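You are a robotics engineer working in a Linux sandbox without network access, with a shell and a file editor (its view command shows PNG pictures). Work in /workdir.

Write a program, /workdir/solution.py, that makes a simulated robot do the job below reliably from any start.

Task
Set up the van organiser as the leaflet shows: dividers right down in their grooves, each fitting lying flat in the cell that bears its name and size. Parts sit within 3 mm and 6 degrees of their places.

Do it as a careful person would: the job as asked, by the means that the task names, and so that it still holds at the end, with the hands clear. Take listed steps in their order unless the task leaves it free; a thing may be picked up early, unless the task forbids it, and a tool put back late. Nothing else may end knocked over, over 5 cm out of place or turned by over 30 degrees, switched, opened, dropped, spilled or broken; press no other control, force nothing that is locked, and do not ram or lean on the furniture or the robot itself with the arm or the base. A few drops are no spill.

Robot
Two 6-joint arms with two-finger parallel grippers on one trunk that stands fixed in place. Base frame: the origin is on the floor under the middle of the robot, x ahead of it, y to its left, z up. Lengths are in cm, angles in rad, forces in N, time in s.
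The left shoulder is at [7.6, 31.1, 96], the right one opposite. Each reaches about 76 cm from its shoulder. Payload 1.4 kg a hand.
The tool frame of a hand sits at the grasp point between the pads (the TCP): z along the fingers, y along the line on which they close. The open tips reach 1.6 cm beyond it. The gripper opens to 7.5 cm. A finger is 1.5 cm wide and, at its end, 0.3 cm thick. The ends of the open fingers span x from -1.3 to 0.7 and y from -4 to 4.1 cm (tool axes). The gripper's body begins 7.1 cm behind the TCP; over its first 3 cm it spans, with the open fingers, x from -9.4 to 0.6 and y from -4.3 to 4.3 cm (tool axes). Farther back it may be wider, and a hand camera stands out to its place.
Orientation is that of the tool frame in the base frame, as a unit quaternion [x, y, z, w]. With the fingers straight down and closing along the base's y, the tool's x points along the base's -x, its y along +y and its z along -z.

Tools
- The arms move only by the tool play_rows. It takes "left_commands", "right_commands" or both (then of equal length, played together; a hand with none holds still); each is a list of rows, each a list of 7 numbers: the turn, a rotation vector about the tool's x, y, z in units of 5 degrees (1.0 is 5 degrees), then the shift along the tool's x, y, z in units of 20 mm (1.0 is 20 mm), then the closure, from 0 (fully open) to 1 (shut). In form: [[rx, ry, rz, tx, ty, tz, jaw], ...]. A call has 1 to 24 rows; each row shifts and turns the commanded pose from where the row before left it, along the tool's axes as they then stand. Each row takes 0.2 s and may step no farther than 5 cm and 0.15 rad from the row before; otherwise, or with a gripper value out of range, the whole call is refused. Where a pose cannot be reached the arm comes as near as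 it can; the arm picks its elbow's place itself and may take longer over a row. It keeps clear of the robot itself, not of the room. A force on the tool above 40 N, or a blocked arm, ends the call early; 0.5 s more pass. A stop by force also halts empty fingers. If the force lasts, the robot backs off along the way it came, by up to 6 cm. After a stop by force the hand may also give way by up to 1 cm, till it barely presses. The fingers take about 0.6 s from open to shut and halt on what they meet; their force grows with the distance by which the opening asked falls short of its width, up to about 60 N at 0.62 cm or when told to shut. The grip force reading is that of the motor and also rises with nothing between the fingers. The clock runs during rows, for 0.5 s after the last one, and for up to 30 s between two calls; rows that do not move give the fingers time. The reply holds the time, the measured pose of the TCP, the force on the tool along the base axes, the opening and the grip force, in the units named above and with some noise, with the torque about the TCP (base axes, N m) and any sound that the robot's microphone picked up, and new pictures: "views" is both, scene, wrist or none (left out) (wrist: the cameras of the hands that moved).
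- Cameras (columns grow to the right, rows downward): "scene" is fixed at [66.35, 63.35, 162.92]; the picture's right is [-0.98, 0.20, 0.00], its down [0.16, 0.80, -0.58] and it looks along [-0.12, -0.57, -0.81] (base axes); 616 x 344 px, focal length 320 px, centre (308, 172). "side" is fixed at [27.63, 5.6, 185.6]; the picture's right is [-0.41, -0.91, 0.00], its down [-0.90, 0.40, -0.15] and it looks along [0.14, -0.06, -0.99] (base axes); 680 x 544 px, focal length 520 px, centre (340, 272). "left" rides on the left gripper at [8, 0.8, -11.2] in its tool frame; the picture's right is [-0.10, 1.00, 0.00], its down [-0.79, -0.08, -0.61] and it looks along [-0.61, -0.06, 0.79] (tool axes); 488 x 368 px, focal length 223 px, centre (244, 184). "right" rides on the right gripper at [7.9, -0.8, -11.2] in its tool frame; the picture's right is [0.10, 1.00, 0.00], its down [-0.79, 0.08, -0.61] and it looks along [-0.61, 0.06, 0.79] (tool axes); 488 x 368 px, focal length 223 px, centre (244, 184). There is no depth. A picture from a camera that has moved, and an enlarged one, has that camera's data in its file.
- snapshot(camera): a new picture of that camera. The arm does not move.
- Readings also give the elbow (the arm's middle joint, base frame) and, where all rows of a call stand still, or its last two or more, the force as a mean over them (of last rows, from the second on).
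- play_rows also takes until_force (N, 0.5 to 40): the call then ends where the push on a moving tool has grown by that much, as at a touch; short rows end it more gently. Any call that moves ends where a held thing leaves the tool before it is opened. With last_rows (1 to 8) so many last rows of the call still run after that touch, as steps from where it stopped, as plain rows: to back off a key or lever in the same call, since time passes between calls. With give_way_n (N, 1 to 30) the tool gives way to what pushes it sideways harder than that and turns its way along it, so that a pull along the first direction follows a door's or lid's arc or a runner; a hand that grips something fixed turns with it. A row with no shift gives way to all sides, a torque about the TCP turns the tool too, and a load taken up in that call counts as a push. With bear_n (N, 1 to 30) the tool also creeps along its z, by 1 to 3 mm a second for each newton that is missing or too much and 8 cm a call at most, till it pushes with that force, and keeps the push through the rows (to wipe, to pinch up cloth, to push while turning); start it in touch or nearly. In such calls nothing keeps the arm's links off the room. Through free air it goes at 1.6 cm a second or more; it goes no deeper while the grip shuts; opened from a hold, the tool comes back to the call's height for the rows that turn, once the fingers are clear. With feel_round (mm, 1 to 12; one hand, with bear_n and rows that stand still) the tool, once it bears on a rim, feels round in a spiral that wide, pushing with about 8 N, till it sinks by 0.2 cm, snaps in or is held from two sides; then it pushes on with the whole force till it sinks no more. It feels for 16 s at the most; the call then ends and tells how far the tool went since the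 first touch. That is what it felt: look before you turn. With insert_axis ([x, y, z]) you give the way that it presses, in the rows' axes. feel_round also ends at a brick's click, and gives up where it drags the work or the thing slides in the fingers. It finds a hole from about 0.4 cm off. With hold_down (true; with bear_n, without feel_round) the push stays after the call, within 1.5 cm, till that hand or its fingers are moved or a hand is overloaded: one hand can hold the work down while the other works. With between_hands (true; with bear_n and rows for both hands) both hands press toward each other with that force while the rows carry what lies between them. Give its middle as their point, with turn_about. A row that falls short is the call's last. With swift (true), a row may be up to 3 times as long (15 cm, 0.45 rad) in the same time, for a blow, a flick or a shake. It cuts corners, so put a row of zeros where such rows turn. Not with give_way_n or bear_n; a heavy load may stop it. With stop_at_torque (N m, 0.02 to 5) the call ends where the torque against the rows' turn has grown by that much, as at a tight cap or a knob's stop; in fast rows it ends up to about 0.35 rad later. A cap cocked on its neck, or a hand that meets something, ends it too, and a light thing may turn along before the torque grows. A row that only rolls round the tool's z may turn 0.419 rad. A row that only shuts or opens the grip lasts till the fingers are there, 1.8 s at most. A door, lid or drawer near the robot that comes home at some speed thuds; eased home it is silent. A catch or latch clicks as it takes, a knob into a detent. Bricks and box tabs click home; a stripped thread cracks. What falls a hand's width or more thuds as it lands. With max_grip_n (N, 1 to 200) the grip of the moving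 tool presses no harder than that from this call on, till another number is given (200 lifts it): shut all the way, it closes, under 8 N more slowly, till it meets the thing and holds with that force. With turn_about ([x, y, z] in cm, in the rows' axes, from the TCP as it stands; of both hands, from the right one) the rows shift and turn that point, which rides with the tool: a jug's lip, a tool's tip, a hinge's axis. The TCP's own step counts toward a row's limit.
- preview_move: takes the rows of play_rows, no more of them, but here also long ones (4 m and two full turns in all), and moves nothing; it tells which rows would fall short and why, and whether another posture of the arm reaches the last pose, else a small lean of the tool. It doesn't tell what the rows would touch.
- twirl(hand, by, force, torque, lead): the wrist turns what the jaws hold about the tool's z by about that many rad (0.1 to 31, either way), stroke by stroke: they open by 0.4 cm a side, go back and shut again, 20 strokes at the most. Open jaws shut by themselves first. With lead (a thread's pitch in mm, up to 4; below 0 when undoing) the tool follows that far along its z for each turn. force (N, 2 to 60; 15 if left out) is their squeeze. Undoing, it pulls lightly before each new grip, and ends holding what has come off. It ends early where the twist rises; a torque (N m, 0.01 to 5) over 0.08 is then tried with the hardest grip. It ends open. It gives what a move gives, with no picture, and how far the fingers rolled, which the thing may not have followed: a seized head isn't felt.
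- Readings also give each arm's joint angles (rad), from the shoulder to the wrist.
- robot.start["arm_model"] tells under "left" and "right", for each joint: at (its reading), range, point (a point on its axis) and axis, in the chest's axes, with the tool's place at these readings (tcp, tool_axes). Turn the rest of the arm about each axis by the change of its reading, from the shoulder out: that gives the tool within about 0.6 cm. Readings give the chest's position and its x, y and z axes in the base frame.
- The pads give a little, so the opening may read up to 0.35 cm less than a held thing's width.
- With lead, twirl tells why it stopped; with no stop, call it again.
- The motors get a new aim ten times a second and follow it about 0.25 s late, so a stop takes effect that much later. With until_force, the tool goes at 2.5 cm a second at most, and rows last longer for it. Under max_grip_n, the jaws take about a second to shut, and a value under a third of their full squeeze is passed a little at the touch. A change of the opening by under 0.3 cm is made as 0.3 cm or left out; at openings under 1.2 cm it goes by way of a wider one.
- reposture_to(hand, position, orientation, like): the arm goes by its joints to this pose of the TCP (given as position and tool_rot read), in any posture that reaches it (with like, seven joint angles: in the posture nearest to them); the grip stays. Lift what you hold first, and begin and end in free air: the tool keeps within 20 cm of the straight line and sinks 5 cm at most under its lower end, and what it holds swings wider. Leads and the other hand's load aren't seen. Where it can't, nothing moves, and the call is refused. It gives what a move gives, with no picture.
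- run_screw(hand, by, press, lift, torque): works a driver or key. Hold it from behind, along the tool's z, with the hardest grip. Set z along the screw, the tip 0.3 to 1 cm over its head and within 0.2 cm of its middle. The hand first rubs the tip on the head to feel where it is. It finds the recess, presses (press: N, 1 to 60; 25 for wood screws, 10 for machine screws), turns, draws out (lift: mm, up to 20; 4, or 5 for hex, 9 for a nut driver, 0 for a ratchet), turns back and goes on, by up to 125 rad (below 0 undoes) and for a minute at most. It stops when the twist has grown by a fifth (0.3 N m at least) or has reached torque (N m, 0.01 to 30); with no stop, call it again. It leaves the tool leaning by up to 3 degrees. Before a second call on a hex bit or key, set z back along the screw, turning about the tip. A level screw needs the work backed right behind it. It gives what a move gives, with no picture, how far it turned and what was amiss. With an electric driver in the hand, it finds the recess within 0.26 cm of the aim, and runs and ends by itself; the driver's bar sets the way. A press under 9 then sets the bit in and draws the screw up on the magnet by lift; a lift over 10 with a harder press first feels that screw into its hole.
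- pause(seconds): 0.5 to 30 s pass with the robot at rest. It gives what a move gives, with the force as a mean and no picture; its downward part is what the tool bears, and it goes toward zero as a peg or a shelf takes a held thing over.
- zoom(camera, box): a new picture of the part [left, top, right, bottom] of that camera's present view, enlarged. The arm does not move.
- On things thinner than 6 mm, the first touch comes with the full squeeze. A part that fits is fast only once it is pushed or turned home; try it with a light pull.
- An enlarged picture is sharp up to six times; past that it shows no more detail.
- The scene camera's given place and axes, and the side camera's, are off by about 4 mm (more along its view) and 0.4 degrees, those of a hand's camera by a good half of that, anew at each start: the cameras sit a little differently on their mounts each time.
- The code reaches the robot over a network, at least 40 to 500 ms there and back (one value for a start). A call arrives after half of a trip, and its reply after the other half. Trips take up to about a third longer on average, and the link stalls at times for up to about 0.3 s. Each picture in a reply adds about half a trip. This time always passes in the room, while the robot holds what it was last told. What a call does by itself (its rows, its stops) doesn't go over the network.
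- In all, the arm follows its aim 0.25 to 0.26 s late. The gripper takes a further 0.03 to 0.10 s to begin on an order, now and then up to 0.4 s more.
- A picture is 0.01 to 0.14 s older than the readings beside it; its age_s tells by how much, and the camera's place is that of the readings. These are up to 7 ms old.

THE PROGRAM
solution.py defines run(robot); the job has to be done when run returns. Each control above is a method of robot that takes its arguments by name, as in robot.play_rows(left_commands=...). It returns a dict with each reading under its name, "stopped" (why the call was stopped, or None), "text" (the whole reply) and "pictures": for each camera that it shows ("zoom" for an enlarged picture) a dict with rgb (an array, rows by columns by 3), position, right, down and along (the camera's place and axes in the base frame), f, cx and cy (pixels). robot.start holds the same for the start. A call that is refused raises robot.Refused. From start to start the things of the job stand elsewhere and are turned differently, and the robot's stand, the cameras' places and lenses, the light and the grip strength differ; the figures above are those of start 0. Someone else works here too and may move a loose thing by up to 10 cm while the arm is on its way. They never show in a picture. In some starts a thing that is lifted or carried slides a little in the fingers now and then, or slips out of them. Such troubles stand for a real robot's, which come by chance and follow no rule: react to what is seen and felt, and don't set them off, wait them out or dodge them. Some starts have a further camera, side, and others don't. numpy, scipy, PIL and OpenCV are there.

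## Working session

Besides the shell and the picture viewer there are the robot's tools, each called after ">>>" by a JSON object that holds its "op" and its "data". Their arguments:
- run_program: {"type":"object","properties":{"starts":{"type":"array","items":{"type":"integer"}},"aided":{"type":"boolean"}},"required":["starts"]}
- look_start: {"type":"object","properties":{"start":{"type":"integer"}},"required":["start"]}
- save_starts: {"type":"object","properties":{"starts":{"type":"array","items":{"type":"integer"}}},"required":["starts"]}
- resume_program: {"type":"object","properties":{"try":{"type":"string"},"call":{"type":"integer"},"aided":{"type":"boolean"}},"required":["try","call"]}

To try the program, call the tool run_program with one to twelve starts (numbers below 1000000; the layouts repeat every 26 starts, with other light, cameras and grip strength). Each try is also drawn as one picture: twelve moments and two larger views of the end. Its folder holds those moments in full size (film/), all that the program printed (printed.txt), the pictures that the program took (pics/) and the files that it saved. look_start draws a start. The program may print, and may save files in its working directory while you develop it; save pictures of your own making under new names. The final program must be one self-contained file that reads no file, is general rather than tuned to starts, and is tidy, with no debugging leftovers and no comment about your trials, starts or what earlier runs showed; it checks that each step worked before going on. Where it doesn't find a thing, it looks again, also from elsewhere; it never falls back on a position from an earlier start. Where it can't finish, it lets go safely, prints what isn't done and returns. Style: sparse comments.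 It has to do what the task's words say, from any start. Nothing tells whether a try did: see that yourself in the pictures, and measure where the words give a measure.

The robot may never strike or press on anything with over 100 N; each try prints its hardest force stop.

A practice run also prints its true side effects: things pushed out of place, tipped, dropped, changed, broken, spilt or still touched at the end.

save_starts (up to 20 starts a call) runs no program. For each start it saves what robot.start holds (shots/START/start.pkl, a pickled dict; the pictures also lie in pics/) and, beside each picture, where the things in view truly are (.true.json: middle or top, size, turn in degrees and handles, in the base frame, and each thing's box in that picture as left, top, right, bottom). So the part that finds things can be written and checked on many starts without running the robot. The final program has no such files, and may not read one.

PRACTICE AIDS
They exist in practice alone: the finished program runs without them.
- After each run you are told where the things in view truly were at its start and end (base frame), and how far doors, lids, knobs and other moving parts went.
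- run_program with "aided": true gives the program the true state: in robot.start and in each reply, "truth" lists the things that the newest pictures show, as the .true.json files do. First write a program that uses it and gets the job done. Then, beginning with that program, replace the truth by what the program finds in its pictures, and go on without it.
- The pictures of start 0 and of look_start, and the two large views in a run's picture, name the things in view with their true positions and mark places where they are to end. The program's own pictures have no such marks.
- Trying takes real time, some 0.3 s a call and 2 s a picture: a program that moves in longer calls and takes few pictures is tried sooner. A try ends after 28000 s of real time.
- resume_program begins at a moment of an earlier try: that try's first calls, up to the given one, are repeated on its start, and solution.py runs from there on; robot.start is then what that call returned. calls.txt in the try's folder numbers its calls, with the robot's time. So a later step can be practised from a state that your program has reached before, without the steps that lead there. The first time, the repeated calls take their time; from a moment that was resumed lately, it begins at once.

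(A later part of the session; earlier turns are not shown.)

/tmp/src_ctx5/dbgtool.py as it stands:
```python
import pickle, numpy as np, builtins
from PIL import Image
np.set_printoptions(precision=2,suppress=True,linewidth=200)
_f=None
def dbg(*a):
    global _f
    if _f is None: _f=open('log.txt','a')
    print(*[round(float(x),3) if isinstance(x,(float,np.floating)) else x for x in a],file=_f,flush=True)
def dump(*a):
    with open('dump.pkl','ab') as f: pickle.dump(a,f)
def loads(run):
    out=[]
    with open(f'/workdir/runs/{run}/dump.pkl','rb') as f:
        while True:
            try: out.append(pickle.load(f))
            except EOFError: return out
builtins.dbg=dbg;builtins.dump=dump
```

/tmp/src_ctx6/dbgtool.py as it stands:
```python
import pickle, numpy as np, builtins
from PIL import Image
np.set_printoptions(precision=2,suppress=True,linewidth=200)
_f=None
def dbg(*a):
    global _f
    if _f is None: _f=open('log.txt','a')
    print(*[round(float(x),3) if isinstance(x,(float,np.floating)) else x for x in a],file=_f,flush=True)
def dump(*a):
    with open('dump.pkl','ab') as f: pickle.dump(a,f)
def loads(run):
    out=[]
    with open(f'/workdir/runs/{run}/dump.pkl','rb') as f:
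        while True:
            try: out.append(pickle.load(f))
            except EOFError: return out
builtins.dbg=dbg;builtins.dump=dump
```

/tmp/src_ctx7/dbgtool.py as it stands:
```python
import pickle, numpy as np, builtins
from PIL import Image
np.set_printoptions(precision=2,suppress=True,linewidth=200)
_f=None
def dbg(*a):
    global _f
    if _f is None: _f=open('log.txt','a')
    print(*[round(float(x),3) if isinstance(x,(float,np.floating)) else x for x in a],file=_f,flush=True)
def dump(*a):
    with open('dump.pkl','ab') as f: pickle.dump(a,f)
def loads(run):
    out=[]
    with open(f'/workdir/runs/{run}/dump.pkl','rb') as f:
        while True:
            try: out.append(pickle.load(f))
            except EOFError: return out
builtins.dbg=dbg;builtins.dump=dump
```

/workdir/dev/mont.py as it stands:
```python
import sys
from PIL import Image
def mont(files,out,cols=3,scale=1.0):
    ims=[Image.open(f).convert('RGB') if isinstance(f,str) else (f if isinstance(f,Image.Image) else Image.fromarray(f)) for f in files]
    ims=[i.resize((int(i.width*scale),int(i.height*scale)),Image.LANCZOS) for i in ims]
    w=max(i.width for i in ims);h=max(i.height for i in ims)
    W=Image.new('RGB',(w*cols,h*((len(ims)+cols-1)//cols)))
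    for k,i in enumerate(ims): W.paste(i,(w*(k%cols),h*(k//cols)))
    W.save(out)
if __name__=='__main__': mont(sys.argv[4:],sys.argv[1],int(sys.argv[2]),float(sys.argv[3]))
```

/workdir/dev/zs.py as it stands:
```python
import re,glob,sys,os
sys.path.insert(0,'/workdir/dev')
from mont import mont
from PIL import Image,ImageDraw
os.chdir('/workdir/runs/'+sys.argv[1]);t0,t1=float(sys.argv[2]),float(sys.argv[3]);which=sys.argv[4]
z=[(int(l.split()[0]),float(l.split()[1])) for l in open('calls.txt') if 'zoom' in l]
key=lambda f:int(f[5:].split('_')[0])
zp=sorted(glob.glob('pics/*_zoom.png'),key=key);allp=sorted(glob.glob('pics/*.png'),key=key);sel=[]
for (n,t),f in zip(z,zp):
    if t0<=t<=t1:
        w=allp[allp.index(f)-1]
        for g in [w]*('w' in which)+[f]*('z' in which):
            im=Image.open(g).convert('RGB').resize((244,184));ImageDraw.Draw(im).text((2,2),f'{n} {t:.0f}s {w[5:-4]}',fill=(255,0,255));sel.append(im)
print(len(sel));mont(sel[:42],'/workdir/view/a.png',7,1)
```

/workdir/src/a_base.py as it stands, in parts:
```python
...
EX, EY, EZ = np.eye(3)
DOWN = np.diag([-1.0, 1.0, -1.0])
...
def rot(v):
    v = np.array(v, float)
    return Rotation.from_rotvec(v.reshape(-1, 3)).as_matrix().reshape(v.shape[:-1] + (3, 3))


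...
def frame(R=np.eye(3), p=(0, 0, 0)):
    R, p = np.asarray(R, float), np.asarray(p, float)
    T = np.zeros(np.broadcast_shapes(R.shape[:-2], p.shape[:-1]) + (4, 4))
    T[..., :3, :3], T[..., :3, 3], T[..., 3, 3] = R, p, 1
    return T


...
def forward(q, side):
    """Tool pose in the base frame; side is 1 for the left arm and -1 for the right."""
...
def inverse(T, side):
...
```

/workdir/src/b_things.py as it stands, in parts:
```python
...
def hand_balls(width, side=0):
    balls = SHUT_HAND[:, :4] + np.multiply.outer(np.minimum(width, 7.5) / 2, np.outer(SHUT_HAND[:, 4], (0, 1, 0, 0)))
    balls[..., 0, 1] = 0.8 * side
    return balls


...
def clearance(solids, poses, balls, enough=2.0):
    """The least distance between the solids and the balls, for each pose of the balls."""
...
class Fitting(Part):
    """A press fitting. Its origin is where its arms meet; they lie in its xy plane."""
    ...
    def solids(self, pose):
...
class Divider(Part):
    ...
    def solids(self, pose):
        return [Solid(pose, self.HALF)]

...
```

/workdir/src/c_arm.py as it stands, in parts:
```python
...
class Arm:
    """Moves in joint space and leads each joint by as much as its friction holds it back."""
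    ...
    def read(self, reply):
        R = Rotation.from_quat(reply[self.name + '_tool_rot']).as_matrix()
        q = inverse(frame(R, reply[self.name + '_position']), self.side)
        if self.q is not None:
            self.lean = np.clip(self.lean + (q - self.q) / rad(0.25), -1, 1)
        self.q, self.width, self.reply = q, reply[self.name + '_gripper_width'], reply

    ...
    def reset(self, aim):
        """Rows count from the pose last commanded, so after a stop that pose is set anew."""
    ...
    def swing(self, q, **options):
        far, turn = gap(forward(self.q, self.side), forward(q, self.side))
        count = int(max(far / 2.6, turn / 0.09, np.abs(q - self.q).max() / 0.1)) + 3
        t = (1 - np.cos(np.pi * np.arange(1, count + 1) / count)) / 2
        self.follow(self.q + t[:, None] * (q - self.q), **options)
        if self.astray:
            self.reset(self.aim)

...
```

```bash
cd /workdir && sed -n 536,566p runs/029_start111/log.txt | cut -c1-220; echo; sed -n 599,617p runs/029_start111/log.txt | cut -c1-220; echo;  sed -n 755,790p runs/029_start111/log.txt | cut -c1-220; grep -h "^MET" runs/02[3-9]_*/log.txt | cut -c1-200 | head -70
```

```text
      look right [ 1.02 -1.64 -0.18] [ 48  49 100 131] 
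    137 grip elbow 15 0.88 d [ 0.   0.  -0.1  0.  -0.2  0.1] ERR [-0.7  0.4 -0.2] yaw -0.7 tilt 0/1 tray [ 0.2 -0.3] 0.4/0
      look right no tray [0 0 0 0] 
    138 grip elbow 15 0.34 d [ 0.1  0.1 -0.7  0.  -1.7 -0.1] ERR [-0.8 -0.2 -0.8] yaw -0.8 tilt 2/1 tray [ 0.2 -0.3] 0.4/0
    down [-0.2 -0.2 -0.1 -0.3 -0.3  0. ] [-0.1, -1.7, 2.1]
      look left [ 0.4  -0.43 -0.39] [206 206 308 308] 
    139 inspect elbow 15 0.89 d [ 0.6 -0.4 -0.   0.   0.   0.5] ERR [-0.5  0.5 -0.4] yaw -0.2 tilt 0/0 tray [-0.3  0. ] 0.3/0
DONE elbow 15 1 1996.6
      look left no tray [0 0 0 0] 
    140 inspect coupling 15 0.92 d [ 0.6  0.9 -0.   0.  -0.  -0.1] ERR [ 0.9  1.  -0.3] yaw 0.1 tilt 0/0
PUT coupling 15 left 8.8 from [18.6 32.5 -0.2] to [-2.5 28.   1. ] w 1.93 skew 0.0 gc 2.9 z [ 0.74 -0.14 -0.65] 2003.0
      look left no tray [0 0 0 0] 
    141 home coupling 15 0.66 d [ 1.2  1.1 -0.  -0.   0.4 -0.1] ERR [-0.6  0.5 -0.4] yaw 0.0 tilt 0/0
MET left [-2.02 -0.29 -2.98 -0.01  0.06 -0.  ] [-0.1   1.27  0.78  0.17  1.33 -0.49] [ 0.93 -1.9   9.03 -4.49 -0.98 -0.95] [1.6, 0.9, 4.4]
TROUBLE coupling 15 the hand met something
      look left no tray [0 0 0 0] 
    142 inspect coupling 15 0.73 d [-1.3 -0.2  0.   0.  -0.4  0.1] ERR [ 0.7  0.2 -0.3] yaw 0.1 tilt 0/0
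      look left no tray [0 0 0 0] 
    143 inspect coupling 15 0.82 d [ 1.2  0.2 -0.  -0.  -0.   0.1] ERR [-0.4  0.4 -0.4] yaw 0.2 tilt 0/0
PUT coupling 15 left 8.0 from [18.5 32.4 -0.2] to [-0.5 28.   1. ] w 1.93 skew 0.37 gc 2.3 z [ 0.77 -0.02 -0.64] 2029.4
      look left no tray [0 0 0 0] 
    144 home coupling 15 0.72 d [ 0.3  0.1 -0.2  0.   0.4 -0.3] ERR [-0.8  0.5 -0.5] yaw -0.1 tilt 0/0
MET left [-1.55 -0.55 -2.85 -0.01  0.06 -0.01] [-0.12  1.24  0.87  0.09  1.44 -0.07] [-0.09 -0.74  6.73 -3.63 -1.03 -1.08] [-2.1, -1.5, 3.9]
TROUBLE coupling 15 the hand met something
      look left no tray [0 0 0 0] 
    145 inspect coupling 15 0.93 d [-1.4 -1.3  0.2 -0.  -0.4  0.3] ERR [ 1.   1.2 -0.3] yaw 0.2 tilt 0/0
PUT coupling 15 left 10.2 from [18.6 32.5 -0.2] to [-5.2 14.9  1.4] w 1.93 skew 0.08 gc 4.6 z [ 0.75  0.08 -0.66] 2059.2
      look left no tray [0 0 0 0] 
    146 home coupling 15 0.65 d [ 1.3  1.1 -0.1  0.   0.5  0. ] ERR [-0.6  0.6 -0.5] yaw 0.3 tilt 1/0
MET left [-1.49 -0.21 -2.28 -0.    0.05 -0.  ] [-0.03  1.25  0.86  0.11  1.61 -0.53] [-0.04 -1.43  7.98 -4.4  -0.84  0.45] [0.1, -1.8, 4.2]
TROUBLE coupling 15 the hand met something

PUT coupling 15 left 15.6 from [18.8 32.6 -0.2] to [-0.5 24.   1. ] w 1.93 skew -0.24 gc 4.0 z [ 0.73 -0.31 -0.61] 2210.6
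      look left no tray [0 0 0 0] 
    157 home coupling 15 0.73 d [ 2.2  1.1 -0.2 -0.   0.5  0.1] ERR [-1.1  0.2 -0.5] yaw -0.4 tilt 1/0
      look left no tray [0 0 0 0] 
    158 home coupling 15 0.78 d [-1.6  0.1 -0.1 -0.   0.3  0.1] ERR [ 0.4 -0.5 -0.6] yaw -0.3 tilt 1/0
    at [-2.1  1.5 -0.5  0.1  1.2  0.2] True [-0.16  1.37  0.77  0.17  1.13 -0.75]
    shut 1.8 1.93 [-2.1  2.  -0.6  0.2  1.1  0.3]
      look left no tray [14 14 61 69] 
    159 grip coupling 15 0.71 d [-0.  -0.6 -2.4  0.  -4.9  1.7] ERR [ 0.9  0.3 -0.2] yaw -2.3 tilt 5/26
      look left no tray [13 13 58 65] 
      look right [-0.49 -0.92  0.02] [ 89  91 151 154] 
    160 grip coupling 15 0.63 d [ 1.  -0.4  0.4 -0.4  1.2  2.5] ERR [-1.  -0.4  0.2] yaw 0.5 tilt 5/26
    161 grip coupling 15 0.63 d [ 1.  -0.4  0.4 -0.4  1.2  2.5] ERR [-0.   0.6  0.2] yaw 0.5 tilt 5/26
      look left no tray [0 0 0 0] 
    162 grip coupling 15 0.53 d [-0.1 -0.1  0.3 -0.1  0.1 -0.4] ERR [-0.7  0.8  0.5] yaw -0.3 tilt 1/27
    down [ 2.4 -0.8  2.2  0.9  2.5 -0.8] [1.2, -0.3, 2.0]
      look left no tray [29 29 61 68] 
    163 inspect coupling 15 0.85 d [-0.8 -8.1  0.   4.9  0.8 -3.8] ERR [ 1.8  1.4 -3.4] yaw -1.1 tilt 2/52
DONE coupling 15 8 2314.3

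    187 inspect elbow 15 0.91 d [-0.1 -0.1 -0.  -0.   0.   0.1] ERR [-0.   0.2 -0.4] yaw -0.1 tilt 0/0 tray [ 0.3 -0.2] 0.3/0
DONE elbow 15 0 2785.7
      look left no tray [ 24  26 108 110] 
    188 inspect coupling 15 0.86 d [ 1.6  0.9  3.2 -0.  -2.4  0.7] ERR [ 0.4  0.2 -0.4] yaw -0.4 tilt 0/52
PUT coupling 15 left 3.9 from [-0.8 24.6  1. ] to [-5.1 14.8  1.4] w 1.93 skew 0.0 gc 0.9 z [ 0.13  0.02 -0.99] 2798.3
      look left [ 0.22 -0.49 -0.54] [45 45 98 99] 
    189 home coupling 15 0.74 d [ 0.6  0.1 -0.   0.   0.  -0.1] ERR [-0.2 -0.  -0.4] yaw -0.6 tilt 0/52
      look left no tray [30 30 80 81] 
    190 home coupling 15 0.70 d [ 0.   0.1 -0.   0.   0.1  0.1] ERR [-0.2 -0.2 -0.4] yaw -0.4 tilt 0/52
MET left [-1.77  0.11 -1.59  0.    0.05  0.  ] [0.05 1.06 1.06 0.83 1.57 0.29] [ 0.55 -0.63  5.59 -2.61  1.02  0.61] [0.0, -0.1, 4.4]
TROUBLE coupling 15 the hand met something
      look left no tray [0 0 0 0] 
    191 inspect coupling 15 0.94 d [-0.5 -0.5  0.1 -0.  -0.1 -0. ] ERR [ 0.1  0.4 -0.4] yaw -0.5 tilt 0/52
PUT coupling 15 left 4.5 from [-0.8 24.6  1. ] to [-5.1 14.9  1.4] w 5.594 skew 0.0 gc 3.5 z [ 0.14 -0.62 -0.77] 2828.1
      look left no tray [  0   0  94 103] 
    192 home coupling 15 0.89 d [-0.   0.3 -0.1  0.   0.1  0.2] ERR [ 0.2  0.1 -0.4] yaw -0.2 tilt 0/52
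      look left no tray [0 0 0 0] 
    193 home coupling 15 0.90 d [-0.   1.4  0.6  0.   0.1 -0.3] ERR [ 0.5 -1.2  0.2] yaw -0.5 tilt 0/52
    at [-0.1 -0.4  0.1  0.   0.5 -0. ] True [-0.11  1.02  1.27  0.75  0.86 -1.4 ]
    shut 5.49 5.594 [ 0.  -0.5  0.2  0.   0.5 -0. ]
      look left [-0.34  0.82 -0.42] [ 54  60 157 163] 
    194 grip coupling 15 0.98 d [ 0.1 -1.4 -0.2 -0.4 -0.1  0.1] ERR [ 0.4  0.2 -0.5] yaw 0.1 tilt 1/30 tray [ 0.  -0.3] 0.3/0
      look left [-0.77 -0.3   0.02] [ 58  63 163 168] 
      look right no tray [ 25  25 105 105] 
    195 grip coupling 15 0.84 d [-0.1 -0.9  0.4 -0.2 -0.1  0. ] ERR [ 0.5  0.4 -0.1] yaw 0.1 tilt 0/30 tray [ 0.4 -0.4] 0.3/0
    196 grip coupling 15 0.84 d [-0.1 -0.9  0.4 -0.2 -0.1  0. ] ERR [ 0.5  0.4 -0.1] yaw 0.1 tilt 0/30 tray [ 0.4 -0.4] 0.3/0
      look left no tray [19 22 87 90] 
    197 grip coupling 15 0.97 d [ 0.   0.3 -0.1  0.1  0.1 -0. ] ERR [-0.4 -0.3 -0.2] yaw -0.0 tilt 1/30 tray [ 0.4 -0.4] 0.3/0
    down [ 0.5 -0.5  0.3 -0.1  0.1 -0.7] [-6.6, 1.2, 2.3]
      look left [ 0.5  -0.02 -0.43] [117 117 188 190] 
    198 inspect coupling 15 0.86 d [ 0.8  5.4  2.2 22.4  0.1 -0.3] ERR [-0.1 -0.4 -0.4] yaw 0.1 tilt 0/0 tray [-0.  -0.3] 0.3/0
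      look left [-0.11  0.03 -0.25] [ 89  89 167 167] 
    199 inspect coupling 15 0.92 d [-0.3  0.1  0.  -0.   0.  -0.1] ERR [ 0.3 -0.2 -0.4] yaw -0.1 tilt 0/0 tray [-0.1 -0.1] 0.3/0
PUT coupling 15 left 4.4 from [-5.2 14.3  1.4] to [-5.1 14.9  1.4] w 5.594 skew 0.0 gc 3.3 z [ 0.   -0.54 -0.84] 2924.2
      look left no tray [ 25  26 160 188] 
    200 home coupling 15 0.98 d [-0.2  0.2 -0.  -0.  -0.   0. ] ERR [ 0.5 -0.4 -0.4] yaw -0.1 tilt 0/0 tray [-0.1 -0.1] 0.3/0
MET right [-0.78 -0.31 -1.2  -0.02  0.03  0.  ] [0.6  0.74 1.64 0.11 1.94 0.47] [ 0.54  2.91  0.59 -0.01 -0.88  0.59] [-3.9, -1.9, 9.1]
MET right [-0.72 -0.29 -1.16 -0.01  0.03  0.  ] [0.6  0.74 1.63 0.12 1.94 0.46] [ 0.45  2.69  1.03 -0.46 -1.12  1.01] [-0.9, -0.9, 9.0]
MET right [-0.74 -0.33 -1.12 -0.01  0.03  0.  ] [0.6  0.74 1.64 0.11 1.95 0.47] [ 0.47  2.75  0.68  0.14 -1.26  0.94] [-0.9, -1.9, 8.5]
MET right [-0.76 -0.41 -1.1  -0.01  0.03  0.  ] [0.6  0.75 1.64 0.11 1.95 0.47] [ 0.46  2.59  1.01 -0.13 -1.19  0.95] [-0.7, -1.7, 7.8]
MET right [-0.66 -0.27 -0.98 -0.01  0.03  0.  ] [0.6  0.75 1.64 0.11 1.95 0.47] [ 0.    2.46  0.86 -0.13 -1.23 -0.12] [-4.6, -1.9, 7.8]
MET left [-0.23  0.18 -2.22  0.01  0.   -0.  ] [1.16 1.01 1.02 0.82 1.74 0.64] [ 0.05 -0.1   0.01  0.    0.25  0.1 ] [-0.7, -0.8, -0.1]
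MET right [-0.88  0.18 -2.07  0.01  0.02  0.01] [-0.23  1.53  0.37  0.35  1.88  0.15] [-0.45 -2.62  7.14 -3.3   0.83 -0.62] [-7.0, 2.6, 2.2]
MET left [-2.02 -0.29 -2.98 -0.01  0.06 -0.  ] [-0.1   1.27  0.78  0.17  1.33 -0.49] [ 0.93 -1.9   9.03 -4.49 -0.98 -0.95] [1.6, 0.9, 4.4]
MET left [-1.55 -0.55 -2.85 -0.01  0.06 -0.01] [-0.12  1.24  0.87  0.09  1.44 -0.07] [-0.09 -0.74  6.73 -3.63 -1.03 -1.08] [-2.1, -1.5, 3.9]
MET left [-1.49 -0.21 -2.28 -0.    0.05 -0.  ] [-0.03  1.25  0.86  0.11  1.61 -0.53] [-0.04 -1.43  7.98 -4.4  -0.84  0.45] [0.1, -1.8, 4.2]
MET left [-1.56 -0.13 -2.29 -0.01  0.06 -0.  ] [-0.17  1.32  0.73  0.19  1.2  -0.2 ] [-0.31 -1.71  7.91 -3.83 -0.93 -1.17] [-5.5, -1.0, 4.3]
MET left [-1.38  0.17 -2.38 -0.    0.05  0.  ] [-0.04  1.24  0.89  0.06  1.7   0.08] [ 0.82 -0.96  7.1  -3.71 -0.94 -0.85] [-0.8, 1.0, 3.3]
MET left [-1.4  -0.08 -2.18 -0.    0.05 -0.  ] [-0.17  1.33  0.7   0.22  1.14 -0.38] [-0.28 -1.98  9.34 -4.87 -0.75 -1.01] [1.4, -1.0, 4.0]
MET left [-1.77  0.11 -1.59  0.    0.05  0.  ] [0.05 1.06 1.06 0.83 1.57 0.29] [ 0.55 -0.63  5.59 -2.61  1.02  0.61] [0.0, -0.1, 4.4]
MET right [-1.25  0.06 -2.23 -0.01  0.04 -0.  ] [ 0.03  1.5   0.44  0.2   1.58 -0.28] [ 0.36 -1.64  7.01 -2.08 -1.23  1.01] [-11.5, -0.6, 1.7]
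MET right [ 0.04  0.01 -2.53 -0.01 -0.03 -0.02] [0.08 1.02 1.27 1.04 2.48 1.71] [ 0.59  6.29  0.69 -4.67  1.65  3.24] [-9.9, -5.7, 19.0]
MET right [ 0.3   0.14 -2.52 -0.01 -0.03 -0.01] [0.08 1.02 1.27 1.05 2.48 1.72] [ 0.73  6.11  1.42 -6.14  1.64  2.37] [-2.6, -3.7, 18.5]
MET left [-1.57 -0.04 -2.27  0.01  0.05 -0.  ] [ 0.1   1.37  0.67  0.33  1.46 -0.13] [ 1.48 -1.54  6.69 -4.11  0.84  1.37] [-0.5, 0.9, 3.4]
MET left [-0.72  0.64 -2.51  0.01  0.05  0.01] [0.18 1.16 0.99 0.36 1.93 1.48] [-0.49  1.79 -0.68 -1.33  0.77 -0.2 ] [-8.8, 1.1, 3.0]
```

```bash
cd /workdir && cat src/a_base.py
```

```text
"""Sets up the van organiser: six dividers, then the large and the small fittings.

All places are in the tray's frame: origin under its middle, x to the far row, y to the left, cm.
"""
import collections
import contextlib
import functools
import itertools

import cv2
import numpy as np
from scipy.ndimage import gaussian_filter, gaussian_filter1d
from scipy.optimize import linear_sum_assignment
from scipy.spatial.transform import Rotation

rad = np.radians
norm = np.linalg.norm
EX, EY, EZ = np.eye(3)
DOWN = np.diag([-1.0, 1.0, -1.0])


class Trouble(Exception):
    """A step did not work."""


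class Hopeless(Exception):
    """There is no point in trying further."""


# ---------------------------------------------------------------- geometry

def rot(v):
    v = np.array(v, float)
    return Rotation.from_rotvec(v.reshape(-1, 3)).as_matrix().reshape(v.shape[:-1] + (3, 3))


def rotvec(R):
    return Rotation.from_matrix(np.array(R).reshape(-1, 3, 3)).as_rotvec().reshape(R.shape[:-2] + (3,))


def frame(R=np.eye(3), p=(0, 0, 0)):
    R, p = np.asarray(R, float), np.asarray(p, float)
    T = np.zeros(np.broadcast_shapes(R.shape[:-2], p.shape[:-1]) + (4, 4))
    T[..., :3, :3], T[..., :3, 3], T[..., 3, 3] = R, p, 1
    return T


def flat(x, y, z, yaw=0.0):
    return frame(rot(EZ * yaw), (x, y, z))


def inv(T):
    R = np.swapaxes(T[..., :3, :3], -1, -2)
    return frame(R, -(R @ T[..., :3, 3:])[..., 0])


def twist(v):
    return frame(rot(v[..., 3:]), v[..., :3])


def untwist(T):
    return np.concatenate([T[..., :3, 3], rotvec(T[..., :3, :3])], -1)


def moved(T, shift):
    return frame(T[..., :3, :3], T[..., :3, 3] + shift)


def apply(T, points):
    return points @ np.swapaxes(T[..., :3, :3], -1, -2) + T[..., None, :3, 3]


def unit(v):
    return v / np.maximum(norm(v, axis=-1, keepdims=True), 1e-9)


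def dot(a, b):
    return (a * b).sum(-1)


def between(A, B, t):
    """Poses on the straight way from A to B."""
    t = np.asarray(t, float)[..., None]
    turn = rotvec(A[:3, :3].T @ B[:3, :3])
    return frame(A[:3, :3] @ rot(t * turn), A[:3, 3] + t * (B[:3, 3] - A[:3, 3]))


def gap(A, B):
    """Distance and angle between poses."""
    d = untwist(inv(A) @ B)
    return norm(d[..., :3], axis=-1), norm(d[..., 3:], axis=-1)


def box_distance(points, box):
    d = np.maximum(box[0] - points, points - box[1])
    return norm(np.maximum(d, 0), axis=-1) + np.minimum(d.max(-1), 0)


# ---------------------------------------------------------------- the arm's links

UPPER, FORE, BEND, WRIST = 26.4, np.hypot(6, 24.5), np.arctan2(6, 24.5), 7.4
LIMITS = np.array([[-2.58, 3.01], [-1.53, 2.05], [0.42, 3.05], [-1.535, 1.535], [0.04, 3.1], [-2.059, 2.059]])


def radial(angle):
    c, s = np.cos(angle), np.sin(angle)
    return np.stack([c, s, 0 * c], -1), np.stack([-s, c, 0 * c], -1)


def forward(q, side):
    """Tool pose in the base frame; side is 1 for the left arm and -1 for the right."""
    out, across = radial(-side * q[..., 0])
    _, q2, q3, q4, q5, q6 = np.moveaxis(q, -1, 0)[..., None]

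    def link(angle):
        return out * np.sin(angle) + EZ * np.cos(angle)

    pitch = q2 + q3 + q4
    wrist = [6, 30 * side, 96] + 2 * out + UPPER * link(q2) + FORE * link(q2 + q3 - BEND) + WRIST * link(pitch)
    z = link(pitch) * np.sin(q5) - side * np.cos(q5) * across
    x = link(pitch + np.pi / 2)
    x = x * np.cos(q6) - side * np.cross(z, x) * np.sin(q6)
    return frame(np.stack([x, np.cross(z, x), z], -1), wrist + 16.63 * z + 4.4 * x)


def inverse(T, side):
    x, z = T[..., :3, 0], T[..., :3, 2]
    wrist = T[..., :3, 3] - 16.63 * z - 4.4 * x - [6, 30 * side, 96]
    yaw = np.arctan2(wrist[..., 1], wrist[..., 0])
    out, across = radial(yaw)
    pitch = np.arctan2(dot(z, out), z[..., 2]) % (2 * np.pi)
    r = dot(wrist, out) - 2 - WRIST * np.sin(pitch)
    h = wrist[..., 2] - WRIST * np.cos(pitch)
    elbow = np.arccos(np.clip((r * r + h * h - UPPER ** 2 - FORE ** 2) / (2 * UPPER * FORE), -1, 1))
    q2 = np.arctan2(r, h) - np.arctan2(FORE * np.sin(elbow), UPPER + FORE * np.cos(elbow))
    x0 = out * np.cos(pitch)[..., None] - EZ * np.sin(pitch)[..., None]
    q5 = np.arccos(np.clip(-side * dot(z, across), -1, 1))
    q6 = -side * np.arctan2(dot(np.cross(x0, x), z), dot(x0, x))
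    return np.stack([-side * yaw, q2, elbow + BEND, pitch - q2 - elbow - BEND, q5, q6], -1)


def joint_room(q):
    return np.minimum(q - LIMITS[:, 0], LIMITS[:, 1] - q).min(-1)


def stretch(q):
    """1 for a straight elbow, with which the arm is least exact, and about 0 for a well bent one."""
    return np.exp((LIMITS[2, 0] - q[..., 2]) / 0.14)
```

```bash
cd /workdir && grep -n "^BOARD\|^TABLE\|^BENCH\|^CHOCKS\|^NEIGH\|^RIM\|^FLOOR\|RIM" src/b_things.py | head; python3 dev/zs.py 029_start111 1470 1520 wz; awk '$2>1476 && $2<1505' runs/029_start111/calls.txt
```

```text
5:HALF_X, HALF_Y, RIM, FLOOR, ROW = 10.24, 18.28, 3.98, 0.4, 5.05
10:BOARD = np.array([[-17, -42.5, -9], [15, 42.5, 0]])
11:TABLE = np.array([[-21.3, -56, -9], [60, 90, -1.2]])
12:BENCH = np.array([[-21.3, -56], [45, 50]])
13:NEIGHBOURS = np.array([[5.5, 47.5, -2], [60, 90, 5]])
14:CHOCKS = np.array([[[x - 0.2, y, -1], [x + 0.2, y + 3, 0.5]] for x, y in ((6.5, 35), (8.5, 35), (-10.6, -38), (-12.9, -38))])
14
740 1476.1 s play_rows
741 1476.7 s zoom
742 1481.4 s play_rows
743 1482.3 s play_rows
744 1482.9 s zoom
745 1489.4 s play_rows
746 1491.2 s play_rows
747 1492.3 s play_rows
748 1492.8 s zoom
749 1495.4 s play_rows
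750 1496.5 s play_rows
751 1497.5 s play_rows
752 1498.0 s zoom
753 1500.2 s play_rows
754 1503.2 s play_rows
755 1504.2 s play_rows
756 1504.7 s zoom
```

View /workdir/view/a.png

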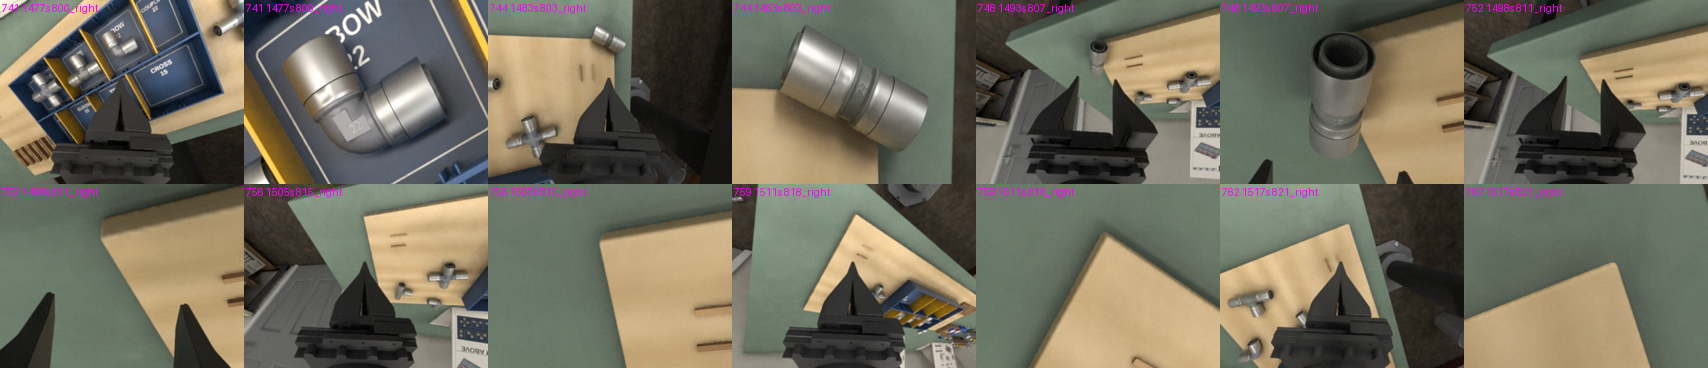

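```bash
cd /workdir && tail -1 runs/028_start111/calls.txt; ls runs/028_start111/film; python3 - <<'E'
import sys
sys.path[:0]=['/workdir/src','/workdir/dev']
from dbgtool import *
from h_job import *
D=loads('029_start111')
for d in D:
    if d[0]=='note' and d[6] in (106,107,108):
        _,pic,pose,mount,width,truth,n,tag,name,p0,P,share,others=d
        tool=pose@inv(mount)
        print(n,tag,width,'tool',tool[:3,3],'z',tool[:3,2],'y',tool[:3,1],'part',P[:3,3],P[:3,0],[ (t['centre'],t.get('tilt')) for t in truth if t['name']=='large coupling'])
        f=Fitting('coupling',22)
        print('   clearance',clearance(f.solids(P),tool[None],hand_balls(width,-1),5))
E
grep -h "^MOVED.*coupling" runs/02[0-9]_*/log.txt | head -40
```

```text
2151 4160.4 s play_rows
00_0s.png
01_82s.png
02_209s.png
03_407s.png
04_778s.png
05_1069s.png
06_1466s.png
07_2004s.png
08_2736s.png
09_3199s.png
10_3735s.png
11_4161s.png
106 inspect 0.0 tool [-12.98 -35.39   9.23] z [-0.29 -0.39 -0.87] y [-0.96  0.12  0.26] part [-15.6  -42.39   1.3 ] [-0.91  0.42  0.  ] [([40.8, -40.2, 74.5], 0)]
   clearance [5.]
107 home 4.56 tool [-17.73 -41.47   7.68] z [ 0.44 -0.19 -0.88] y [0.42 0.91 0.02] part [-15.43 -42.41   1.27] [-0.91  0.42 -0.01] [([40.8, -40.2, 74.5], 0)]
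   clearance [4.02]
108 home 4.56 tool [-17.67 -41.46   4.96] z [ 0.45 -0.19 -0.88] y [0.42 0.91 0.02] part [-15.36 -42.4    1.28] [-0.9   0.43 -0.  ] [([75.4, -89.6, 1.3], 45)]
   clearance [1.76]
MOVED large coupling [  4.7 -15.2   1.7] -> [  4.5 -15.5   1.7] 0 1.0
MOVED small coupling [-5.4 15.   1.4] -> [-6.7 16.4  1.8] 111 -179.0
MOVED large coupling [  5.  -14.9   1.7] -> [  4.1 -13.9   2.7] 60 1.0
MOVED small coupling [-6.7 16.4  1.8] -> [-6.7 15.6  1.4] 83 -178.0
MOVED large coupling [  4.1 -13.9   2.7] -> [  4.7 -15.    1.7] 17 2.0
MOVED small coupling [19.2 35.2 -0.2] -> [18.  28.  -0.2] 115 -105.0
MOVED large coupling [-15.5 -42.2   1.3] -> [ 19.1 -91.6 -71.9] 45 128.0
MOVED large coupling [ 19.1 -91.6 -71.9] -> [ 19.8 -91.1 -71.9] 81 128.0
MOVED small coupling [ 5.7 32.3  1. ] -> [ 9.6 28.   1. ] 34 28.0
MOVED small coupling [19.2 35.2 -0.2] -> [20.4 34.8 -0.2] 86 -106.0
```

```bash
cd /workdir && python3 dev/zs.py 028_start111 3300 3900 z
```

```text
66
```

View /workdir/view/a.png

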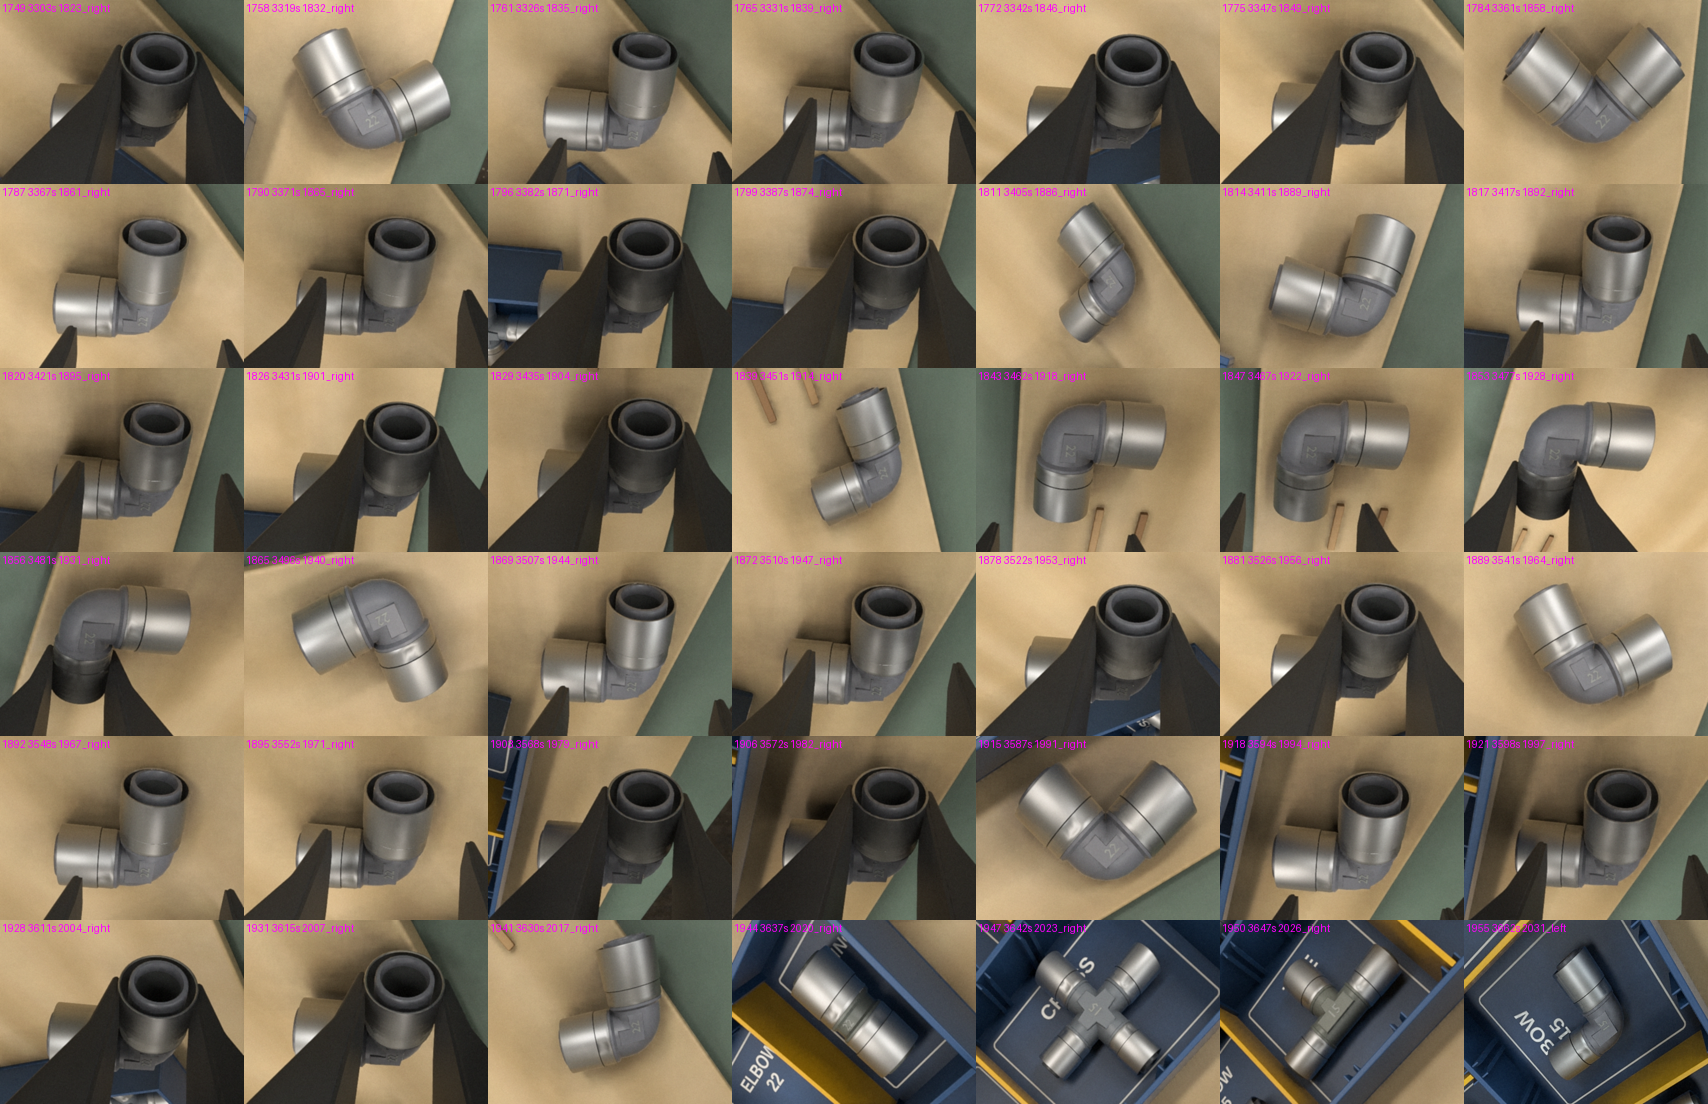

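```bash
cd /workdir && cat > solution.py <<'E'
import numpy as np
def show(tag, r):
    print(tag, r['clock'], r['right_position'], [(t['centre'], t.get('tilt'), t.get('yaw')) for t in r.get('truth', []) if t['name'] == 'large coupling'])
def run(robot):
    c = 1 - 4.56 / 7.5
    show('start', robot.start)
    for k in range(2):
        robot.pause(seconds=6)
        show('paused', robot.play_rows(right_commands=[[0] * 6 + [c]], views='wrist'))
    from scipy.spatial.transform import Rotation
    R = Rotation.from_quat(robot.start['right_tool_rot']).as_matrix()
    d = R.T @ [0, 0, -0.4] / 2
    for k in range(10):
        show('down', robot.play_rows(right_commands=[[0, 0, 0, *map(float, d), c]], views='wrist'))
E
```

```text
(no output)
```

>>> {"op": "resume_program", "data": {"try": "029_start111", "call": 747, "aided": true}}

```text
start 111: the program ran to its end; ended at 1520 s after 14 calls; force stops 0; side effects: van large coupling on the floor; picture: runs/030_start111/film.png
truly, at the start (base frame, cm): large cross middle [38.9, -29.6, 74.2], turned 36.0 degrees; yellow divider middle [47.8, 42.0, 75.0], turned -90.0 degrees; large tee middle [40.2, -17.2, 74.5], turned 135.0 degrees; yellow divider middle [47.8, 38.6, 75.0], turned -90.0 degrees; large elbow middle [62.1, 33.8, 74.5], turned 122.0 degrees; yellow divider middle [47.8, 35.2, 75.0], turned -90.0 degrees; large coupling middle [40.8, -40.2, 74.5], turned -25.0 degrees; small coupling middle [74.8, 34.4, 73.0], turned 157.0 degrees; yellow divider middle [47.8, 31.8, 75.0], turned -90.0 degrees; small elbow middle [69.2, -23.5, 74.2], turned -103.0 degrees; yellow divider middle [47.8, 28.4, 75.0], turned -90.0 degrees; small tee middle [62.3, -32.8, 74.2], turned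 -11.0 degrees; yellow divider middle [47.8, 25.0, 75.0], turned -90.0 degrees; small cross middle [55.3, -23.5, 74.2], turned -85.0 degrees; van organiser middle [56.3, 2.0, 75.2], turned -90.0 degrees; organiser kit board middle [55.3, 2.0, 73.2], turned -90.0 degrees
truly, at the end (base frame, cm): large cross middle [61.2, 14.0, 74.9], turned 1.0 degrees; yellow divider middle [51.2, 13.9, 75.4], turned -90.0 degrees; large tee middle [61.3, 3.5, 74.9], turned -89.0 degrees; yellow divider middle [51.2, 4.9, 75.4], turned -90.0 degrees; large elbow middle [61.3, -5.5, 74.9], turned -90.0 degrees; yellow divider middle [51.3, -4.2, 75.4], turned -90.0 degrees; large coupling middle [76.1, -89.1, 1.3], turned 128.0 degrees; small coupling middle [74.8, 34.4, 73.0], turned 157.0 degrees; yellow divider middle [61.3, 7.9, 75.4], turned -90.0 degrees; small elbow middle [69.2, -23.5, 74.2], turned -103.0 degrees; yellow divider middle [61.3, -1.1, 75.4], turned -90.0 degrees; small tee middle [62.3, -32.8, 74.2], turned -11.0 degrees; yellow divider middle [61.5, -10.1, 75.4], turned -90.0 degrees; small cross middle [55.3, -23.5, 74.2], turned -85.0 degrees
start 1492.3 [38.7, -39.03, 80.16] [([40.8, -40.2, 74.5], 0, -25.0)]
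paused 1500.3 [38.63, -39.04, 80.15] [([40.8, -40.2, 74.5], 0, -25.0)]
paused 1508.3 [38.56, -39.05, 80.15] [([40.8, -40.2, 74.5], 0, -25.0)]
down 1509.8 [38.76, -39.15, 80.18] [([40.8, -40.2, 74.5], 0, -25.0)]
down 1511.0 [38.92, -39.18, 80.14] [([40.8, -40.2, 74.5], 0, -25.0)]
down 1512.1 [39.2, -39.28, 80.19] [([46.8, -44.9, 73.4], 92, 6.0)]
down 1513.3 [39.24, -39.28, 79.85] [([60.5, -79.0, 23.6], 95, 72.0)]
down 1514.4 [39.28, -39.26, 79.52] [([75.4, -89.6, 1.3], 42, 128.0)]
down 1515.5 [39.35, -39.3, 79.15] [([76.1, -89.1, 1.3], 80, 128.0)]
down 1516.7 [39.32, -39.28, 78.68] [([76.1, -89.1, 1.3], 80, 128.0)]
down 1517.9 [39.39, -39.32, 78.3] [([76.1, -89.1, 1.3], 80, 128.0)]
down 1519.0 [39.37, -39.28, 77.82] [([76.1, -89.1, 1.3], 80, 128.0)]
down 1520.2 [39.43, -39.32, 77.43] [([76.1, -89.1, 1.3], 80, 128.0)]
```

```bash
cd /workdir && ls dev/inject.py 2>/dev/null; cat > solution.py <<'E'
import sys; sys.path[:0]=['/workdir/src','/workdir/dev']
from dbgtool import *
from c_arm import *
def run(robot):
    L, R = (Arm(robot, n, np.eye(4)) for n in ('left', 'right'))
    park = inverse(frame(DOWN, (23, 48, 100)), 1)
    far = inverse(frame(rot(-EY * 0.7) @ DOWN, (68, 30, 92)), 1)
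    def trip(tag):
        for name, q in (('far', far), ('park', park)):
            L.swing(q)
            print(tag, name, 'aim-q', np.degrees(L.aim - L.q).round(1), 'miss', (forward(L.q, 1) - forward(q, 1))[:3, 3].round(1))
    trip('before'); trip('before')
    lag = L.lag.copy()
    for k in range(6):
        r = robot.play_rows(right_commands=[[0, 0, 0, (-1) ** k, 0, 0, 0]] * 6, until_force=0.5)
        print('stop:', r['stopped'])
        if r['stopped']: break
    trip('after')
    L.lag = lag
    L.reset(L.q + L.lag.mean(0))
    trip('reset')
E
```

```text
(no output)
```

>>> {"op": "run_program", "data": {"starts": [7,12], "aided": true}}

```text
start 7: the program crashed; ended at 28 s after 8 calls; force stops 0; side effects: none; picture: runs/031_start7/film.png
truly, at the start (base frame, cm): large cross middle [38.9, -29.6, 74.2], turned 36.0 degrees; yellow divider middle [47.8, 42.0, 75.0], turned -90.0 degrees; large tee middle [40.2, -17.2, 74.5], turned 135.0 degrees; yellow divider middle [47.8, 38.6, 75.0], turned -90.0 degrees; large elbow middle [62.1, 33.8, 74.5], turned 122.0 degrees; yellow divider middle [47.8, 35.2, 75.0], turned -90.0 degrees; large coupling middle [40.8, -40.2, 74.5], turned -25.0 degrees; small coupling middle [74.8, 34.4, 73.0], turned 157.0 degrees; yellow divider middle [47.8, 31.8, 75.0], turned -90.0 degrees; small elbow middle [69.2, -23.5, 74.2], turned -103.0 degrees; yellow divider middle [47.8, 28.4, 75.0], turned -90.0 degrees; small tee middle [62.3, -32.8, 74.2], turned -11.0 degrees; yellow divider middle [47.8, 25.0, 75.0], turned -90.0 degrees; small cross middle [55.3, -23.5, 74.2], turned -85.0 degrees; blue thermometer middle [64.8, 52.4, 74.3], turned -90.0 degrees; red thermometer middle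 [64.8, 59.6, 74.3], turned -90.0 degrees
truly, at the end (base frame, cm): large cross middle [38.9, -29.6, 74.2], turned 36.0 degrees; yellow divider middle [47.8, 42.0, 75.0], turned -90.0 degrees; large tee middle [40.2, -17.2, 74.5], turned 135.0 degrees; yellow divider middle [47.8, 38.6, 75.0], turned -90.0 degrees; large elbow middle [62.1, 33.8, 74.5], turned 122.0 degrees; yellow divider middle [47.8, 35.2, 75.0], turned -90.0 degrees; large coupling middle [40.8, -40.2, 74.5], turned -25.0 degrees; small coupling middle [74.8, 34.4, 73.0], turned 157.0 degrees; yellow divider middle [47.8, 31.8, 75.0], turned -90.0 degrees; small elbow middle [69.2, -23.5, 74.2], turned -103.0 degrees; yellow divider middle [47.8, 28.4, 75.0], turned -90.0 degrees; small tee middle [62.3, -32.8, 74.2], turned -11.0 degrees; yellow divider middle [47.8, 25.0, 75.0], turned -90.0 degrees; small cross middle [55.3, -23.5, 74.2], turned -85.0 degrees; air vent middle [71.0, 52.4, 76.2], turned -90.0 degrees; blue thermometer middle [64.8, 52.4, 74.3], turned -90.0 degrees
before far aim-q [ 0.5  1.8 -1.2 -1.2 -0.8  0.6] miss [0.  0.1 0.2]
before park aim-q [-0.7 -1.3  0.8  1.2  0.3 -0.8] miss [-0.1  0.   0.3]
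before far aim-q [ 0.5  1.5 -0.2 -1.7 -0.7  0.7] miss [0.  0.  0.4]
before park aim-q [-0.7 -1.7  1.1  1.1  0.1 -1. ] miss [-0.   0.1  0.2]
stop: stopped in row 1 (right hand): the force on the tool changed by as much as was asked; the commanded pose now lies on the row's line, as far along as the tool got
after far aim-q [ 1.  -5.6 13.3 -7.2 -0.5  1.1] miss [1.1 0.6 0.3]
Traceback (most recent call last):
  File "solution.py", line 18, in run
    trip('after')
    ~~~~^^^^^^^^^
  File "solution.py", line 10, in trip
    L.swing(q)
    ~~~~~~~^^^
  File "/workdir/src/c_arm.py", line 211, in swing
    self.follow(self.q + t[:, None] * (q - self.q), **options)
    ~~~~~~~~~~~^^^^^^^^^^^^^^^^^^^^^^^^^^^^^^^^^^^^^^^^^^^^^^^
  File "/workdir/src/c_arm.py", line 194, in follow
    self.send(aims, **options)
    ~~~~~~~~~^^^^^^^^^^^^^^^^^
  File "/workdir/src/c_arm.py", line 164, in send
    raise Trouble('the arm was stopped')
a_base.Trouble: the arm was stopped

start 12: the program crashed; ended at 29 s after 8 calls; force stops 0; side effects: none; picture: runs/031_start12/film.png
truly, at the start (base frame, cm): large cross middle [33.9, -31.6, 74.2], turned 41.0 degrees; yellow divider middle [42.8, 27.0, 75.0], turned -90.0 degrees; large tee middle [49.3, -50.8, 74.5], turned -169.0 degrees; yellow divider middle [42.8, 23.6, 75.0], turned -90.0 degrees; large elbow middle [57.0, 18.5, 74.5], turned 77.0 degrees; yellow divider middle [42.8, 20.2, 75.0], turned -90.0 degrees; large coupling middle [39.0, -54.3, 74.5], turned 113.0 degrees; small coupling middle [70.0, 20.7, 73.0], turned 94.0 degrees; yellow divider middle [42.8, 16.8, 75.0], turned -90.0 degrees; small elbow middle [58.9, -35.7, 74.2], turned -155.0 degrees; yellow divider middle [42.8, 13.4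, 75.0], turned -90.0 degrees; small tee middle [63.6, -47.6, 74.2], turned -106.0 degrees; yellow divider middle [42.8, 10.0, 75.0], turned -90.0 degrees; small cross middle [48.9, -39.3, 74.2], turned -164.0 degrees; van organiser middle [51.3, -13.0, 75.2], turned -90.0 degrees; organiser kit board middle [50.3, -13.0, 73.2], turned -90.0 degrees
truly, at the end (base frame, cm): large cross middle [33.9, -31.6, 74.2], turned 41.0 degrees; yellow divider middle [42.8, 27.0, 75.0], turned -90.0 degrees; large tee middle [49.3, -50.8, 74.5], turned -169.0 degrees; yellow divider middle [42.8, 23.6, 75.0], turned -90.0 degrees; large elbow middle [57.0, 18.5, 74.5], turned 77.0 degrees; yellow divider middle [42.8, 20.2, 75.0], turned -90.0 degrees; large coupling middle [39.0, -54.3, 74.5], turned 113.0 degrees; small coupling middle [70.0, 20.7, 73.0], turned 94.0 degrees; yellow divider middle [42.8, 16.8, 75.0], turned -90.0 degrees; small elbow middle [58.9, -35.7, 74.2], turned -155.0 degrees; yellow divider middle [42.8, 13.4, 75.0], turned -90.0 degrees; small tee middle [63.6, -47.6, 74.2], turned -106.0 degrees; yellow divider middle [42.8, 10.0, 75.0], turned -90.0 degrees; small cross middle [48.9, -39.3, 74.2], turned -164.0 degrees; air vent middle [66.0, 37.4, 76.2], turned -90.0 degrees; blue thermometer middle [59.8, 37.4, 74.3], turned -90.0 degrees
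before far aim-q [ 0.4  2.  -1.7 -1.2 -0.8  1. ] miss [-0.2 -0.   0. ]
before park aim-q [-0.4 -1.4  0.9  1.2  0.5 -0.8] miss [-0.1  0.1  0.3]
before far aim-q [ 0.4  0.9  0.3 -2.4 -0.4  0.5] miss [-0.1 -0.1  0. ]
before park aim-q [-0.7 -1.3  1.1  0.9  0.4 -1. ] miss [-0.  -0.1  0.3]
stop: stopped in row 1 (right hand): the force on the tool changed by as much as was asked; the commanded pose now lies on the row's line, as far along as the tool got
after far aim-q [ 0.9 -6.7 15.5 -7.3 -0.4  1.1] miss [1.6 0.4 0.6]
Traceback (most recent call last):
  File "solution.py", line 18, in run
    trip('after')
    ~~~~^^^^^^^^^
  File "solution.py", line 10, in trip
    L.swing(q)
    ~~~~~~~^^^
  File "/workdir/src/c_arm.py", line 211, in swing
    self.follow(self.q + t[:, None] * (q - self.q), **options)
    ~~~~~~~~~~~^^^^^^^^^^^^^^^^^^^^^^^^^^^^^^^^^^^^^^^^^^^^^^^
  File "/workdir/src/c_arm.py", line 194, in follow
    self.send(aims, **options)
    ~~~~~~~~~^^^^^^^^^^^^^^^^^
  File "/workdir/src/c_arm.py", line 164, in send
    raise Trouble('the arm was stopped')
a_base.Trouble: the arm was stopped
```

```bash
cd /workdir && cat > solution.py <<'E'
import sys; sys.path[:0]=['/workdir/src','/workdir/dev']
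from dbgtool import *
from c_arm import *
def run(robot):
    L, R = (Arm(robot, n, np.eye(4)) for n in ('left', 'right'))
    def trip(tag, A):
        park = inverse(frame(DOWN, (23, 48 * A.side, 100)), A.side)
        far = inverse(frame(rot(-EY * 0.7) @ DOWN, (62, 30 * A.side, 92)), A.side)
        lag = A.lag.copy()
        for name, q in (('far', far), ('park', park)):
            try:
                A.swing(q)
            except Trouble as t:
                print(t)
            print(tag, A.name, name, 'aim-q', np.degrees(A.aim - A.q).round(1), 'miss', (forward(A.q, A.side) - forward(q, A.side))[:3, 3].round(1))
        A.lag = lag
    trip('before', L); trip('before', R)
    R.reset(R.aim)
    trip('after right reposture', L); trip('after right reposture', R)
    L.reset(L.aim)
    R.swing(inverse(frame(rot(-EY * 0.7) @ DOWN, (62, -30, 98)), -1))
    r = robot.play_rows(right_commands=[[0, 0, 0, -1, 0, 1, 0]] * 7)
    print([k for k in r if 'reach' in k], r['stopped'])
    trip('after right out of reach', L)
    R.read(r); R.reset(inverse(frame(rot(-EY * 0.7) @ DOWN, (62, -30, 98)), -1)); trip('reset', R)
    L.reset(L.aim)
    r = robot.play_rows(right_commands=[[0, 0, 0, 1, 0, 0, 0]] * 6, until_force=0.5)
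    print('stop:', r['stopped'])
    R.read(r); R.reset(R.q + R.lag.mean(0)); L.reset(L.aim)
    trip('stop, both reset', L); trip('stop, both reset', R)
E
```

```text
(no output)
```

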